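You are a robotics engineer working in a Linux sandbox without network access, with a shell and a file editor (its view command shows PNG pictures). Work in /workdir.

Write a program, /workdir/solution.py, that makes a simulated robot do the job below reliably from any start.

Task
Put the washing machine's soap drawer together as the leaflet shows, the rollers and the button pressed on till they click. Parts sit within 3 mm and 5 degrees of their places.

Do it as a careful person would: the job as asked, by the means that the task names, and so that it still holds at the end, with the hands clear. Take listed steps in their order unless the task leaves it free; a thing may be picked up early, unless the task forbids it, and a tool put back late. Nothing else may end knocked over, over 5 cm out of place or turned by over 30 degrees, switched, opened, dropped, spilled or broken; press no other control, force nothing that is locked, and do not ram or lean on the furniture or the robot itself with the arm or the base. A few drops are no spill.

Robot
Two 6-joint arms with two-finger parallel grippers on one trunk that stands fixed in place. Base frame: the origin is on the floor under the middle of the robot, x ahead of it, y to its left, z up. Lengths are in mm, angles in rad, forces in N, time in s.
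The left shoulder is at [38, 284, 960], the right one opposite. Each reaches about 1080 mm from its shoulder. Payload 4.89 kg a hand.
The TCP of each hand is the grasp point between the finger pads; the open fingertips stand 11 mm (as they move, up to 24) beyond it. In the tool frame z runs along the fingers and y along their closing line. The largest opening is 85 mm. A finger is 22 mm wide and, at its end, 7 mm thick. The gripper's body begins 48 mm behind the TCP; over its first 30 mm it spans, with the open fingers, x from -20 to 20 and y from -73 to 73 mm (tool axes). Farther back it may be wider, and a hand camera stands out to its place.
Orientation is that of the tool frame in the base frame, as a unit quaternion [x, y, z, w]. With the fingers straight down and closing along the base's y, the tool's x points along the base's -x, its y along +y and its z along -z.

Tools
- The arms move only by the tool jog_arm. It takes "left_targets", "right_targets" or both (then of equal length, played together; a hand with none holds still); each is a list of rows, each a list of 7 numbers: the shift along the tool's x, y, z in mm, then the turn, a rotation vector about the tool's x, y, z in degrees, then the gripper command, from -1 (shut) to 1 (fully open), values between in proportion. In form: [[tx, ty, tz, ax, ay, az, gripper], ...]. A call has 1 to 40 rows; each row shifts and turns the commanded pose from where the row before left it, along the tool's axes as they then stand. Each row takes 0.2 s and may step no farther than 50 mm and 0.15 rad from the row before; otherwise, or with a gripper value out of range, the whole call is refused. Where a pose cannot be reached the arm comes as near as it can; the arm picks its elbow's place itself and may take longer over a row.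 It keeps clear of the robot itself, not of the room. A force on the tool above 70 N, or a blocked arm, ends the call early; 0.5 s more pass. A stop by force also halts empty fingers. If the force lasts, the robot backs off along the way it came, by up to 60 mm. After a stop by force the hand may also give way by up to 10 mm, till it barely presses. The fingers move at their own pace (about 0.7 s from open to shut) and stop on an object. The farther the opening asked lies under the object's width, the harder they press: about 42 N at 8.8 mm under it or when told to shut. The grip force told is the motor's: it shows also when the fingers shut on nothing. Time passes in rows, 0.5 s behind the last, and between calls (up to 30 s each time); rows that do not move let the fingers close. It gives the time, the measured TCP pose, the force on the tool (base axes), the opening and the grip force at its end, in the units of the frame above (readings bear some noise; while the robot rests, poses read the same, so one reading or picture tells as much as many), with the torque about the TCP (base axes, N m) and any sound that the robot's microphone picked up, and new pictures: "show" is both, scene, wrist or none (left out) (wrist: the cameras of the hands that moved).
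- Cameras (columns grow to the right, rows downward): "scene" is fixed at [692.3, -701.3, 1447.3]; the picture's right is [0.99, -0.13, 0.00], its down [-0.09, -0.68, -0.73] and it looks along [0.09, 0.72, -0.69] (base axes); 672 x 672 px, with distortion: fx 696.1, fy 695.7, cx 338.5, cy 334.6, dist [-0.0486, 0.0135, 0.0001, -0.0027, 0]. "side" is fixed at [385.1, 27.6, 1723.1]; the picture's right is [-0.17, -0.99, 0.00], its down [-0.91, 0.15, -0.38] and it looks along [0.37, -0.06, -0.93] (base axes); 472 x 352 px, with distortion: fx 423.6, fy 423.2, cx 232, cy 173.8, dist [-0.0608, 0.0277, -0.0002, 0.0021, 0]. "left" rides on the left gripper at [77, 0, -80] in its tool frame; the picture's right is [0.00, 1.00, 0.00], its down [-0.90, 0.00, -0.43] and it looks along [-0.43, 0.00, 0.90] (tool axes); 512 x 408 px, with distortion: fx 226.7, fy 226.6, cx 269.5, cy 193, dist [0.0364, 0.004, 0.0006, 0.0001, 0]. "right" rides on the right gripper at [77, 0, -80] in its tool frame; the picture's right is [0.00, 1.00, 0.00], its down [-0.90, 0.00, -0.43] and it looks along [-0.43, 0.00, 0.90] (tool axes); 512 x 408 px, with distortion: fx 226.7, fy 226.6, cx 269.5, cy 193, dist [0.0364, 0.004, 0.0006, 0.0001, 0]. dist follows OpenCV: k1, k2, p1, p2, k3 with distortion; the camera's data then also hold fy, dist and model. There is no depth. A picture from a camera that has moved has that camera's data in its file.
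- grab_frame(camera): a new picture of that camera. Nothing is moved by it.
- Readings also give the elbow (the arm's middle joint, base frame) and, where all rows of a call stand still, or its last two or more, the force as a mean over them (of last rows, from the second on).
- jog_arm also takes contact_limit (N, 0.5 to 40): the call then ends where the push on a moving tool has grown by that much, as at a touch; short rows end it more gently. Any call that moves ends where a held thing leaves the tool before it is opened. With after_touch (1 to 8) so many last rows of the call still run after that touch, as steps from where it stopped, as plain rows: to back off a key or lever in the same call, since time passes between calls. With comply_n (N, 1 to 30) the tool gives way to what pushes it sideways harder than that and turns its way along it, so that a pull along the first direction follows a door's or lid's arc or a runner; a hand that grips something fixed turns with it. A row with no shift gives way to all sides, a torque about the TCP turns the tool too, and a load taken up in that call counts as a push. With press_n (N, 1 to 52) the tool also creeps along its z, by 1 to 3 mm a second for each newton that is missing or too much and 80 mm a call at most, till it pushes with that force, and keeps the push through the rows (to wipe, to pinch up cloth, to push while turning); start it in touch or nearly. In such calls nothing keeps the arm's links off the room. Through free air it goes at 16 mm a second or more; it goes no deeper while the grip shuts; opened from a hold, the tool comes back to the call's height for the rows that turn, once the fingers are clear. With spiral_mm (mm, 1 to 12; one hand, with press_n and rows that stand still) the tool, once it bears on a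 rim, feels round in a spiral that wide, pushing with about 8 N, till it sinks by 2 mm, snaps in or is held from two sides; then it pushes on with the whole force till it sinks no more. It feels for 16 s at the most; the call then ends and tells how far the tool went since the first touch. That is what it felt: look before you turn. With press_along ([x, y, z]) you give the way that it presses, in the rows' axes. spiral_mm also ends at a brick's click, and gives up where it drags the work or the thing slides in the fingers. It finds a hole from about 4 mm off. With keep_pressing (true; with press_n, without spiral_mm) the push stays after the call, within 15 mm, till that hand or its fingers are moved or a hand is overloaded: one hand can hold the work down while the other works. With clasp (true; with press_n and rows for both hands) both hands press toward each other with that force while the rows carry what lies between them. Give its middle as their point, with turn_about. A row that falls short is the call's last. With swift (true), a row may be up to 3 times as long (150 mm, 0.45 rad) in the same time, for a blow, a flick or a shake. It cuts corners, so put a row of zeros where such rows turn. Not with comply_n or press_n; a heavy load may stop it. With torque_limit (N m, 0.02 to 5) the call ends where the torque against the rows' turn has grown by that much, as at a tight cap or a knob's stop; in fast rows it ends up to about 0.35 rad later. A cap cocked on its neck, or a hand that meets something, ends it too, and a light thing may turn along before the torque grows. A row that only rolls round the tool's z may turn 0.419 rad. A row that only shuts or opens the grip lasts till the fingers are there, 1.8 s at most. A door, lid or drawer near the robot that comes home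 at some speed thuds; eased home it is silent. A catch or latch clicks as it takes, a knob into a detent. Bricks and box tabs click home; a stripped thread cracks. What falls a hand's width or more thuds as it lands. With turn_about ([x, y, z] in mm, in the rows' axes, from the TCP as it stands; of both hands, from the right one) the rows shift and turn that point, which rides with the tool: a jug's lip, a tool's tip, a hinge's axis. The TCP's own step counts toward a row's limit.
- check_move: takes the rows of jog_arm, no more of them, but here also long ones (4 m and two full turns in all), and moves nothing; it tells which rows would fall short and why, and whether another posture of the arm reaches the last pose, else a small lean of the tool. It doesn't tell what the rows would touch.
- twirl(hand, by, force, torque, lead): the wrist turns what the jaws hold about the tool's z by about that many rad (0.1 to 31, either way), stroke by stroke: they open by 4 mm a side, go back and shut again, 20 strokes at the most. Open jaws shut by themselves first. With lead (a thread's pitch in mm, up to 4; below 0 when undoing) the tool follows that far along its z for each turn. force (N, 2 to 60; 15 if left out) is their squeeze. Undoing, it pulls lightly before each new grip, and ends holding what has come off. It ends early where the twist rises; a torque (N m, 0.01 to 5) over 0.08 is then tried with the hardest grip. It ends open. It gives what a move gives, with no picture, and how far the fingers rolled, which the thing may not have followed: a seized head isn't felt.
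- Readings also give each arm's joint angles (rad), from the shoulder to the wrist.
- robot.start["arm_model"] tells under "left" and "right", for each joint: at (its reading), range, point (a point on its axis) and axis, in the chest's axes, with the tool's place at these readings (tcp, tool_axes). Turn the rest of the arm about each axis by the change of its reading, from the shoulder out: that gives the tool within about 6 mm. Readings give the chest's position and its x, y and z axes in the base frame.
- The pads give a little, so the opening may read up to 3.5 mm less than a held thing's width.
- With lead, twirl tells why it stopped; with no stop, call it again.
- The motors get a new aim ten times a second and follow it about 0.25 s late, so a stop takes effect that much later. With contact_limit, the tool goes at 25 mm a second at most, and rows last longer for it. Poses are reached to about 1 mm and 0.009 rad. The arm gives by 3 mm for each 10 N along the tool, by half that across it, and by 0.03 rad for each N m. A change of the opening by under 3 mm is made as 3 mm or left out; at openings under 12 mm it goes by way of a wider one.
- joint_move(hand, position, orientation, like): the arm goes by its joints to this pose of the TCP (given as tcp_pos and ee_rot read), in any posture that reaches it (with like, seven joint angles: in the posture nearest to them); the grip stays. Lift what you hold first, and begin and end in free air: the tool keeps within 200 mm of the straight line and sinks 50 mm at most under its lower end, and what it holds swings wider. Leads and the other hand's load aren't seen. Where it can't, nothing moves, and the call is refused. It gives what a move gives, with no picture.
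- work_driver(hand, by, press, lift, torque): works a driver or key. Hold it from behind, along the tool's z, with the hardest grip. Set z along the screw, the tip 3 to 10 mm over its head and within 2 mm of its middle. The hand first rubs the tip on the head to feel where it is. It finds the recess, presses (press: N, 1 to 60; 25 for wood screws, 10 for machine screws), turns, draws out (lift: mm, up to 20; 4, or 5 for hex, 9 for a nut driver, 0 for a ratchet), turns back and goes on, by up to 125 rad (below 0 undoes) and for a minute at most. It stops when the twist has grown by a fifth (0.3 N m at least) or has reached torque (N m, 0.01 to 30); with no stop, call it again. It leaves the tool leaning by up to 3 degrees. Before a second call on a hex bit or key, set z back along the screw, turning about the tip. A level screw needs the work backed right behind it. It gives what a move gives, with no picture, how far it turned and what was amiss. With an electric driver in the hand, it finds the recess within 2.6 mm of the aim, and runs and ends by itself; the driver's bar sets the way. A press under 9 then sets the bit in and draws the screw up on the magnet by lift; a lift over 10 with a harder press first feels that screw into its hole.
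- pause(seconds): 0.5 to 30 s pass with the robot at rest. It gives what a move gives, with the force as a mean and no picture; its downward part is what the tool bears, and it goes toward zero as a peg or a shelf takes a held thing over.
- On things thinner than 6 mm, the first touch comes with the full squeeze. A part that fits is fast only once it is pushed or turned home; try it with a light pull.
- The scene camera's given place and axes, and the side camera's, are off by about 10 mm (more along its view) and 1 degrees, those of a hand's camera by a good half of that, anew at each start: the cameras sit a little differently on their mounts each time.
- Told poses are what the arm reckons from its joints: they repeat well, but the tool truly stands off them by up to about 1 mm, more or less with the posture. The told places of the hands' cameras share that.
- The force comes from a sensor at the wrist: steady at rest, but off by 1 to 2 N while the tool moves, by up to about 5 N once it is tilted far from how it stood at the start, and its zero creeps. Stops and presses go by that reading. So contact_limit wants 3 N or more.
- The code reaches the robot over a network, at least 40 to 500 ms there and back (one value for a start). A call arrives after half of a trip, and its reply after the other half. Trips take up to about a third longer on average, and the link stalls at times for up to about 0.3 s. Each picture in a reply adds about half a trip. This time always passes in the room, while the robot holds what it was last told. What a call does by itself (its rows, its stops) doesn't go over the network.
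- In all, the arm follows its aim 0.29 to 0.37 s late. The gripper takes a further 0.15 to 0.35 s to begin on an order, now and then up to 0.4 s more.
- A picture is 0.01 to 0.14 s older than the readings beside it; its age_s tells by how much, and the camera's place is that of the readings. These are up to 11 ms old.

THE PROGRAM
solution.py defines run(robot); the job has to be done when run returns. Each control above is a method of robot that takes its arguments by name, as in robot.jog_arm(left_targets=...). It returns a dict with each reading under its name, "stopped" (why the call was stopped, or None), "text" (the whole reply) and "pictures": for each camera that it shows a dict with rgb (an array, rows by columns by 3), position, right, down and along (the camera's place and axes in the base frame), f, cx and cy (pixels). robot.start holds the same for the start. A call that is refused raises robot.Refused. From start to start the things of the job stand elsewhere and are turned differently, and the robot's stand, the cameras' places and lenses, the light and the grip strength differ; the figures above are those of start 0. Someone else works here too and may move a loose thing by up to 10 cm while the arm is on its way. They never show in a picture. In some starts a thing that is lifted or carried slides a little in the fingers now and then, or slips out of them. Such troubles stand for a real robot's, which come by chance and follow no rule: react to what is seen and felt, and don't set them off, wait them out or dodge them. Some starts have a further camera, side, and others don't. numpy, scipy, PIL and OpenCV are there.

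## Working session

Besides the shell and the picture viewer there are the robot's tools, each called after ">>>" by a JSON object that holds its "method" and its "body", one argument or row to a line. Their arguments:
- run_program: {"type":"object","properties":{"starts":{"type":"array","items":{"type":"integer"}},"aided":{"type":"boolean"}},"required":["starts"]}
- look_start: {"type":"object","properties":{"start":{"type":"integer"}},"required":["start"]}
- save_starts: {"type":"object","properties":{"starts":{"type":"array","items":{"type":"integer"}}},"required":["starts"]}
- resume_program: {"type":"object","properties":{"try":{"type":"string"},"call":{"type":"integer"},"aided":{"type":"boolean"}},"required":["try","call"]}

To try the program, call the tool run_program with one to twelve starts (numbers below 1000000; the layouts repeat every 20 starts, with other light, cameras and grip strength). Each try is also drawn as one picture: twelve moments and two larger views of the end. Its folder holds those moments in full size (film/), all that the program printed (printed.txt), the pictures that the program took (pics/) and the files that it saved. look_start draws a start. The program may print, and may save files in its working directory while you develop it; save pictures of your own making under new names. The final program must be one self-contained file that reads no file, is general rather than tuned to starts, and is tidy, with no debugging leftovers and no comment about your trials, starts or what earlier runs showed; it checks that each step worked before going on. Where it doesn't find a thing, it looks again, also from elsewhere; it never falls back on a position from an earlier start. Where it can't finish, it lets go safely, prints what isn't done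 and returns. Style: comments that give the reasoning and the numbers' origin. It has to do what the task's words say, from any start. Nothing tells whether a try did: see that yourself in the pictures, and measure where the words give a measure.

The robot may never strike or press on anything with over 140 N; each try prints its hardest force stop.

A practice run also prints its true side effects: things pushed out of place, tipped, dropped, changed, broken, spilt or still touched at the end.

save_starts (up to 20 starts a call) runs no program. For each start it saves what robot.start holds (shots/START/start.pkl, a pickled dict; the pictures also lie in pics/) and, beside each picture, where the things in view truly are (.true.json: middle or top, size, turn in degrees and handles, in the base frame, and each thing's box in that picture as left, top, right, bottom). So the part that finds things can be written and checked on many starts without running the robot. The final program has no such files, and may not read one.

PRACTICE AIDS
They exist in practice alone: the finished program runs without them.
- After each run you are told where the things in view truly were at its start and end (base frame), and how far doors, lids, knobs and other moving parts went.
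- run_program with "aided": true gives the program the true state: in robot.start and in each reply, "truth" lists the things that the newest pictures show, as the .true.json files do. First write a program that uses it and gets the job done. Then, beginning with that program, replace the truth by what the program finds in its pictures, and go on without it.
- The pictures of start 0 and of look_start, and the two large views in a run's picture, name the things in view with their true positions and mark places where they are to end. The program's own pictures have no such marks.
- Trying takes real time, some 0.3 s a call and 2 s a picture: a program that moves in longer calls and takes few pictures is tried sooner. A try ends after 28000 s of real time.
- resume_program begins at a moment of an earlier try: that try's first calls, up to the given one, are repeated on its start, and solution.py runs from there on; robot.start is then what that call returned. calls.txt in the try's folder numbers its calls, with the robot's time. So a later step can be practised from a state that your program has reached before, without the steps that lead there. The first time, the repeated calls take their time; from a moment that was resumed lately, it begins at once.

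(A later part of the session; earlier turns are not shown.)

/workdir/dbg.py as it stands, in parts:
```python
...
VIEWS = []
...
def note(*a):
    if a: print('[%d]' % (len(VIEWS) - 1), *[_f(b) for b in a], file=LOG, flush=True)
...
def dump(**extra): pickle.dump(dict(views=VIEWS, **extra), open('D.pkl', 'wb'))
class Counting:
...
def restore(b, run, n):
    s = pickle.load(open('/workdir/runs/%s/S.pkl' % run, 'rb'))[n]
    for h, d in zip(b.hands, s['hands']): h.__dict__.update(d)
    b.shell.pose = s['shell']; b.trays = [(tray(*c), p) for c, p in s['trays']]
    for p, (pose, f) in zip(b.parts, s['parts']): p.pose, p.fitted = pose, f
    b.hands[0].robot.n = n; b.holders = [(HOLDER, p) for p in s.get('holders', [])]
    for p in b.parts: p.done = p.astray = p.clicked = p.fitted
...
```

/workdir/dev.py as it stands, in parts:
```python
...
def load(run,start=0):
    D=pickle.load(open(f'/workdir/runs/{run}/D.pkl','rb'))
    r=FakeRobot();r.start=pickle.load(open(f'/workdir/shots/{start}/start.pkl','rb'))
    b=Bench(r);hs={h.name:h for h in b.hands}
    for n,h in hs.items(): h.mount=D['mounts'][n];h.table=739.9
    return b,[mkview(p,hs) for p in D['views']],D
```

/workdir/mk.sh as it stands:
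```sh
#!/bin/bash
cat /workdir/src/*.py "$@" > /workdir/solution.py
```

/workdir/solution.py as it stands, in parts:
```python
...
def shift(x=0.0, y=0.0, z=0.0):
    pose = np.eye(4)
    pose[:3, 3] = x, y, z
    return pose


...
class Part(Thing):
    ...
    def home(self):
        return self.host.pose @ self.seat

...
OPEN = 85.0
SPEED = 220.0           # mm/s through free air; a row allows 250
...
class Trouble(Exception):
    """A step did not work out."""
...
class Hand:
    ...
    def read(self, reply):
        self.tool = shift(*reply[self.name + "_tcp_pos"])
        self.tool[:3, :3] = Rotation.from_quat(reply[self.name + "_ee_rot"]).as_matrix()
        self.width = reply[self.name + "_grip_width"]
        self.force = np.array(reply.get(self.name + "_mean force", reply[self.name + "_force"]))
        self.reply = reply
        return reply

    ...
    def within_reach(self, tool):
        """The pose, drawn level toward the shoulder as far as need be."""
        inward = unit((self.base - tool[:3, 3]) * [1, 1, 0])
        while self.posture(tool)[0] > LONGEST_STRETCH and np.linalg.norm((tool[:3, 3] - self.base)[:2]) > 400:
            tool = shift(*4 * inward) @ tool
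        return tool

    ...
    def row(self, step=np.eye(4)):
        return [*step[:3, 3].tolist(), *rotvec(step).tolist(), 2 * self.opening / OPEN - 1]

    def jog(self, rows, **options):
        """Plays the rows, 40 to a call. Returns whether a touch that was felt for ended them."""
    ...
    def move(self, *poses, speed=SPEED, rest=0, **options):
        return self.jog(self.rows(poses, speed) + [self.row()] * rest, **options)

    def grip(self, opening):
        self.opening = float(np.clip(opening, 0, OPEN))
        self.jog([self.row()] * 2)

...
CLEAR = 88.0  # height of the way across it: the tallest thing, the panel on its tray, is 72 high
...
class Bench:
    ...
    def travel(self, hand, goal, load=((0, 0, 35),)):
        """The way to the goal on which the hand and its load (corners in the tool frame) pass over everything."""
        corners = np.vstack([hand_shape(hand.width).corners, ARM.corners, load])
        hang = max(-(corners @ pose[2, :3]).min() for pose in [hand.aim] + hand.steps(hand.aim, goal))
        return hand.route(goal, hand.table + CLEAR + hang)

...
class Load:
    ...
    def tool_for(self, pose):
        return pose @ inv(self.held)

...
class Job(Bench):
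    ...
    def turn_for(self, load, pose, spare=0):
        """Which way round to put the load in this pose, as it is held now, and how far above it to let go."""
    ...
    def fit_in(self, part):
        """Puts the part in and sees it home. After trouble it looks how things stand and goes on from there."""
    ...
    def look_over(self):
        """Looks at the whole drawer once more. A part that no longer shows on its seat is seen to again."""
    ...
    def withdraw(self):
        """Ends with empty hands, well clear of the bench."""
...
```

```bash
cd /workdir && cat src/b_parts.py; for r in runs/028_*; do echo $r $(grep checkpoint $r/log.txt | grep panel); done
```

```text
# ---------------------------------------------------------------------------
# The kit. Sizes were measured in close pictures from the hand cameras. Each frame has its
# origin in the middle of the foot; once assembled, all have x from the drawer's front to its
# rear, y to the left and z up.
# ---------------------------------------------------------------------------

TABLE = 740.0                               # rough height of the bench; each hand measures it anew
FLOOR = 4.0                                 # thickness of the shell's floor and of the trays
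POCKETS = {"blue": -50.0, "pink": 36.0}     # x of the pockets with the coloured labels
PINS = ((93.0, 92.0), (93.0, -92.0))        # the rollers' pins
POST = (90.0, 0.0)                          # the button's pin

SHELL = Shape(
    [box((-112, -108), (-82, 82), (0, 50)), box((-108, 112), (-78, 78), (0, FLOOR)),
     box((109, 112), (-78, 78), (0, 40)), lathe((8, 0), (8, 36), x=POST[0]),
     lathe((4, 36), (4, 44.5), x=POST[0], count=16)]
    + mirrored(box((-108, 112), (75, 78), (0, 40)), box((-108, 112), (22.8, 25.8), (0, 34)),
               box((82, 104), (78, 102), (17, 22)), lathe((4, 22), (4, 33.3), x=93, y=92, count=16))
    + [box((x + side * 28.8, x + side * 31.8), (-23, 23), (0, 26)) for x in POCKETS.values() for side in (-1, 1)],
    marks=[(rectangle((x - 22, x + 22), (-17, 17), FLOOR + 0.3), UP) for x in POCKETS.values()],
    spacing=4.0, sharp_foot=False)
INSERT = Shape([box((-28, 28), (-22, 22), (0, 3)), lathe((4, 0), (4, 33), (3, 34), count=16)]
               + mirrored(box((-28, 28), (19, 22), (0, 44))) + mirrored(box((25, 28), (-22, 22), (0, 44)), axis=0))
BORE = [(ring(4.2, 0, count=48), -UP)]  # closely sampled, as it alone tells a round part's foot from its top
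TUBE = Shape([lathe((8, 0), (8, 58), (6, 60))], BORE, spacing=2.0)
COVER = Shape([box((-28, 28), (-22, 22), (7, 13))] + mirrored(box((-24.5, 24.5), (16.5, 18.5), (0, 7)))
              + mirrored(box((22.5, 24.5), (-18.5, 18.5), (0, 7)), axis=0),
              marks=[(ring(radius, z, x, count=count), side * UP) for z, side in ((13, 1), (7, -1))
                     for radius, x, count in ((9, 0, 24), (4.5, 17.5, 12), (4.5, -17.5, 12))])
PLATE = Shape([box((-2, 2), (-24, 24), (0, 36)), box((-2, 2), (-11, 11), (0, 56))], spacing=2.0)
HOLDER = Shape(mirrored(box((3, 6), (-15, 15), (0, 14)), axis=0))  # a plate stands in one on its tray
ROLLER = Shape([lathe((8.9, 0), (8.9, 13), (7, 15))], BORE, spacing=2.0)
BUTTON = Shape([lathe((11, 0), (11, 14), (9, 16))], BORE, spacing=2.0)
PANEL = Shape([rounded((-10.5, 1.5), (-96, 96), (0, 68), 3), box((1, 7), (-86, 86), (50, 53))]
              + mirrored(box((1, 11), (86, 90), (0, 53)), box((7, 11), (78.7, 86), (0, 53))), spacing=4.0)


def tray(x, y):
    """A tray with these half sizes; its rim is 3 mm thick and 12 mm high."""
    return Shape([box((-x, x), (-y, y), (0, FLOOR))] + mirrored(box((-x, x), (y - 3, y), (0, 12)))
                 + mirrored(box((x - 3, x), (-y, y), (0, 12)), axis=0), spacing=20.0)


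X, Y = np.eye(3)[:2]
ROUND = 24  # the fold of round things


class Thing:
    """Something on the bench.

    fold: it looks the same after any of so many equal turns about its z.
    pinches: where it can be held, as (point, closing direction, width).
    """
    shape, fold, pinches = None, 1, ()

    def __init__(self, name, colour):
        self.name, self.colour = name, colour
        self.turns = [turn(z=360 * k / self.fold) for k in range(self.fold)]
        self.pose = None
        self.astray = False  # whether it may lie in any way, not having been set down properly
        self.stayed = False  # whether the last search found it just where it had been


class Shell(Thing):
    shape, pinches = SHELL, [((-110, 0, 50), X, 4), ((110.5, 50, 40), X, 3)]


class Part(Thing):
    """A part that goes straight down onto its seat, a pose in its host's frame.

    Heights above the seat: at 'entry' its foot is level with the first thing it has to pass, below
    'guided' it is past every rim that it could stand on, and from 'spare' down it may be let go.
    probe, firm: the pushes (N) with which it is tried above 'guided', and driven in below. The
    fingers' friction passes on no more than the latter.
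    presses: where the shut fingertips can press on it, as (point, closing direction).
    rocks: from up to this tilt it falls back on its foot.
    """
    entry = guided = spare = rocks = 0
    probe, firm, presses, clicks = 9, 16, (), False

    def __init__(self, name, colour, host, seat):
        super().__init__(name, colour)
        self.host, self.seat = host, seat
        self.fitted = self.clicked = self.done = False

    @property
    def home(self):
        return self.host.pose @ self.seat

    def is_like(self, other):
        return (self.shape, self.colour) == (other.shape, other.colour)

    def is_in_line(self, pose):
        """Whether in this pose it has entered its seat and needs no more than a push from above."""
        steps = (step_between(self.home @ like, pose, self.shape.middle) for like in self.turns)
        step = min(steps, key=lambda step: abs(step[5]))
        return (np.linalg.norm(step[:2]) < 3 and step[2] < self.guided + 2
                and np.linalg.norm(step[3:5]) < 8 and abs(step[5]) < 8)


class Insert(Part):
    shape, fold, entry, guided, spare, probe, firm, rocks = INSERT, 2, 30, 20.5, 10, 20, 27, 30
    pinches = [((0, 0, 38), Y, 44), ((0, 0, 38), X, 56)]
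    presses = [((0, 3.5, 34), Y), ((3.5, 0, 34), X)]  # one fingertip on the pin in its middle


class Tube(Part):
    shape, fold, entry, guided, spare = TUBE, ROUND, 38, 24, 15
    pinches, presses = [((0, 0, 54), Y, 16)], [((0, 0, 60), Y)]


class Cover(Part):
    shape, fold, entry, guided, spare, rocks = COVER, 2, 29, 5.5, 5, 75
    pinches = [((0, 0, 10), Y, 44), ((0, 0, 10), X, 56)]
    presses = [((21, 0, 13), X), ((21, 0, 13), Y)]  # beside the tube


class Plate(Part):
    """Held across its tab, it faces the hand's camera and can't cock in its slot."""
    shape, fold, entry, guided, spare = PLATE, 2, 36, 14, 10
    pinches, presses = [((0, 0, 52), Y, 22)], [((0, 0, 56), Y)]


class Roller(Part):
    shape, fold, entry, guided, rocks, clicks = ROLLER, ROUND, 12, 8, 30, True
    pinches, presses = [((0, 0, 10), Y, 18)], [((0, 0, 15), Y)]


class Button(Part):
    shape, fold, entry, guided, rocks, clicks = BUTTON, ROUND, 9, 5.5, 30, True
    pinches, presses = [((0, 0, 10), Y, 22)], [((0, 0, 16), Y)]


class Panel(Part):
    shape, entry, guided, spare = PANEL, 50, 45, 10
    pinches, presses = [((-4.5, 0, 62), X, 12)], [((-4.5, 0, 68), Y), ((-4.5, 0, 68), X)]


def leaflet_order(shell):
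    """The parts in the order of the leaflet's steps."""
    inserts = [Insert(colour + " insert", colour, shell, shift(POCKETS[colour], 0, FLOOR)) for colour in ("pink", "blue")]
    return (inserts
            + [Tube("tube in the " + insert.name, "white", insert, shift(z=6)) for insert in inserts]
            + [Cover(insert.colour + " cover", insert.colour, insert, shift(z=38)) for insert in inserts]
            + [Plate("comb", "grey", shell, shift(-18, -50.4, FLOOR)),
               Plate("flap", "blue", shell, shift(32, 50.4, FLOOR))]
            + [Roller(side + " roller", "black", shell, shift(*pin, 22)) for side, pin in zip(("left", "right"), PINS)]
            + [Button("button", "orange", shell, shift(*POST, 36)), Panel("panel", "white", shell, shift(x=-114.3))])
runs/028_start4001 [112] checkpoint 311 panel
runs/028_start4102 [110] checkpoint 311 panel
runs/028_start4203 [111] checkpoint 316 panel
runs/028_start4304 [113] checkpoint 328 panel
runs/028_start4405 [172] checkpoint 381 panel
runs/028_start4506 [111] checkpoint 333 panel
runs/028_start4607 [113] checkpoint 325 panel
runs/028_start4708 [112] checkpoint 314 panel
runs/028_start4809 [120] checkpoint 347 panel
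runs/028_start4910 [192] checkpoint 420 panel
runs/028_start5011 [108] checkpoint 292 panel
runs/028_start5112 [108] checkpoint 301 panel
```

```bash
cd /workdir && cat > exp12.py <<'E'
# resume at the panel step of an earlier run; the panel is dropped on the way, or slides at the lift
import glob,os
CASES={'028_start4001':0.25,'028_start4102':0.5,'028_start4203':0.7,'028_start4304':1.0,'028_start4506':0.0,'028_start4607':0.85,'028_start4708':'slide','028_start4809':0.4,'028_start5011':0.6,'028_start5112':'slide'}
def which(robot):
    best=[]
    for r in CASES:
        for n,s in pickle.load(open('/workdir/runs/%s/S.pkl'%r,'rb')).items():
            if s['tag']=='panel':
                best.append((sum(np.linalg.norm(h['aim'][:3,3]-robot.start[k+'_tcp_pos']) for h,k in zip(s['hands'],('left','right'))),r,n))
    print(sorted(best)[:2]);return min(best)[1:]
_place=Job.place;_lift=Job.lift;ST={}
def _pl(self,load):
    p,hand=load.thing,load.hand
    share=ST.pop('share',None)
    if isinstance(share,float):
        like,_=self.turn_for(load,p.home,p.spare)
        high=max(p.entry+15,hand.table+CLEAR-p.home[2,3])
        goal=hand.within_reach(load.tool_for(shift(z=high)@p.home@like))
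        rows=hand.rows(self.travel(hand,goal,load.corners),SPEED)
        n=int(share*len(rows))
        hand.opening=min(OPEN,load.width+14)
        rows=(rows+[hand.row()]*2)[:n+2]
        for r in rows[max(n-2,0):]: r[6]=2*hand.opening/OPEN-1
        hand.jog(rows);hand.jog([hand.row()]*3)
        note('DROP',p.name,load.pose,n,len(rows))
        raise Trouble('dropped on purpose')
    _place(self,load)
def _li(self,load):
    if ST.get('share')=='slide':
        ST.pop('share');h=load.hand;note('SLIDE',load.overlap)
        h.grip(load.width+12);h.move(shift(z=7)@h.aim,speed=20,rest=2);h.grip(load.width-10)
    _lift(self,load)
Job.place=_pl;Job.lift=_li
_ff=Job.find_fallen
def _f2(self,part,place):
    self.nf=getattr(self,'nf',0)+1
    if self.nf>7: return None
    r=_ff(self,part,place);T=[(t['centre'],t['tilt'],t['yaw']) for t in VIEWS[-1]['truth'] or [] if t['name']=='white front panel']
    note('   truth',T);return r
Job.find_fallen=_f2
def run(robot):
    r,n=which(robot);ST['share']=CASES[r]
    b=Job(Counting(robot));t0=time.time();restore(b,r,n);p=b.parts[-1]
    try: b.fit_in(p);b.look_over()
    except Trouble as e: print('TROUBLE',e)
    finally: dump(mounts={h.name:h.mount for h in b.hands},shell=b.shell.pose)
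    b.withdraw();print('real',round(time.time()-t0),p.done)
E
./mk.sh dbg.py exp12.py && python3 -c "import ast;ast.parse(open('solution.py').read())"; ls runs/028_start4001; sed -n 305,316p runs/028_start4001/calls.txt | cut -c1-150
```

```text
D.pkl
S.pkl
calls.txt
film
film.png
log.txt
pics
printed.txt
solution.py
305 614.1 s jog_arm
306 615.3 s jog_arm
307 616.5 s jog_arm
308 617.6 s jog_arm
309 619.0 s jog_arm
310 620.4 s jog_arm
311 622.0 s jog_arm
312 626.4 s jog_arm
313 629.6 s jog_arm
314 631.0 s jog_arm
315 632.8 s jog_arm
316 634.4 s jog_arm
```

>>> {"method": "resume_program", "body": {
  "try": "028_start4001",
  "call": 311,
  "aided": true
}}

```text
start 4001: the program ran to its end; ended at 781 s after 46 calls; force stops 0; side effects: none; picture: runs/031_start4001/film.png
truly, at the start (base frame, mm): soap drawer shell middle [695.0, 21.0, 765.0], turned -179.0 degrees; blue softener insert middle [824.0, 215.0, 766.0], turned -90.0 degrees; white siphon tube middle [666.0, 215.0, 774.0], turned -90.0 degrees; blue softener cover middle [736.0, 215.0, 750.0], turned -90.0 degrees; pink bleach insert middle [686.0, 407.0, 762.0], turned 83.0 degrees; white siphon tube middle [666.0, 305.0, 774.0], turned -90.0 degrees; pink bleach cover middle [795.0, 314.0, 750.0], turned 165.0 degrees; blue liquid flap middle [751.0, -281.0, 772.0], turned -94.0 degrees; grey prewash comb middle [758.0, -181.0, 772.0], turned -94.0 degrees; white front panel middle [823.0, -236.0, 778.0], turned -94.0 degrees; black guide roller middle [698.0, -167.0, 751.0], turned -94.0 degrees; black guide roller middle [691.0, -287.0, 751.0], turned -94.0 degrees; orange release button middle [694.0, -227.0, 752.0], turned -94.0 degrees; panel tray middle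 [754.0, -231.0, 749.0], turned -94.0 degrees; cup tray middle [750.0, 260.0, 746.0], turned -90.0 degrees
truly, at the end (base frame, mm): soap drawer shell middle [696.0, 21.0, 765.0], turned -178.0 degrees; blue softener insert middle [695.0, 70.0, 766.0], turned 2.0 degrees; white siphon tube middle [695.0, 70.0, 780.0], turned -87.0 degrees; blue softener cover middle [695.0, 70.0, 788.0], turned -178.0 degrees; pink bleach insert middle [698.0, -16.0, 766.0], turned 2.0 degrees; white siphon tube middle [698.0, -16.0, 780.0], turned -90.0 degrees; pink bleach cover middle [697.0, -16.0, 788.0], turned 2.0 degrees; blue liquid flap middle [748.0, -10.0, 772.0], turned 2.0 degrees; grey prewash comb middle [645.0, 38.0, 772.0], turned 2.0 degrees; white front panel middle [692.0, 135.0, 774.0], turned -178.0 degrees; black guide roller middle [606.0, -75.0, 770.0], turned -108.0 degrees; black guide roller middle [790.0, -69.0, 770.0], turned -97.0 degrees; orange release button middle [698.0, -69.0, 784.0], turned -4.0 degrees; cup tray middle [750.0, 260.0, 746.0], turned -90.0 degrees; panel tray middle [754.0, -231.0, 749.0], turned -94.0 degrees
[(np.float64(2.204612326913502), '028_start4001', 311), (np.float64(195.3238627095886), '028_start4203', 316)]
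panel: dropped on purpose
real 246 True
```

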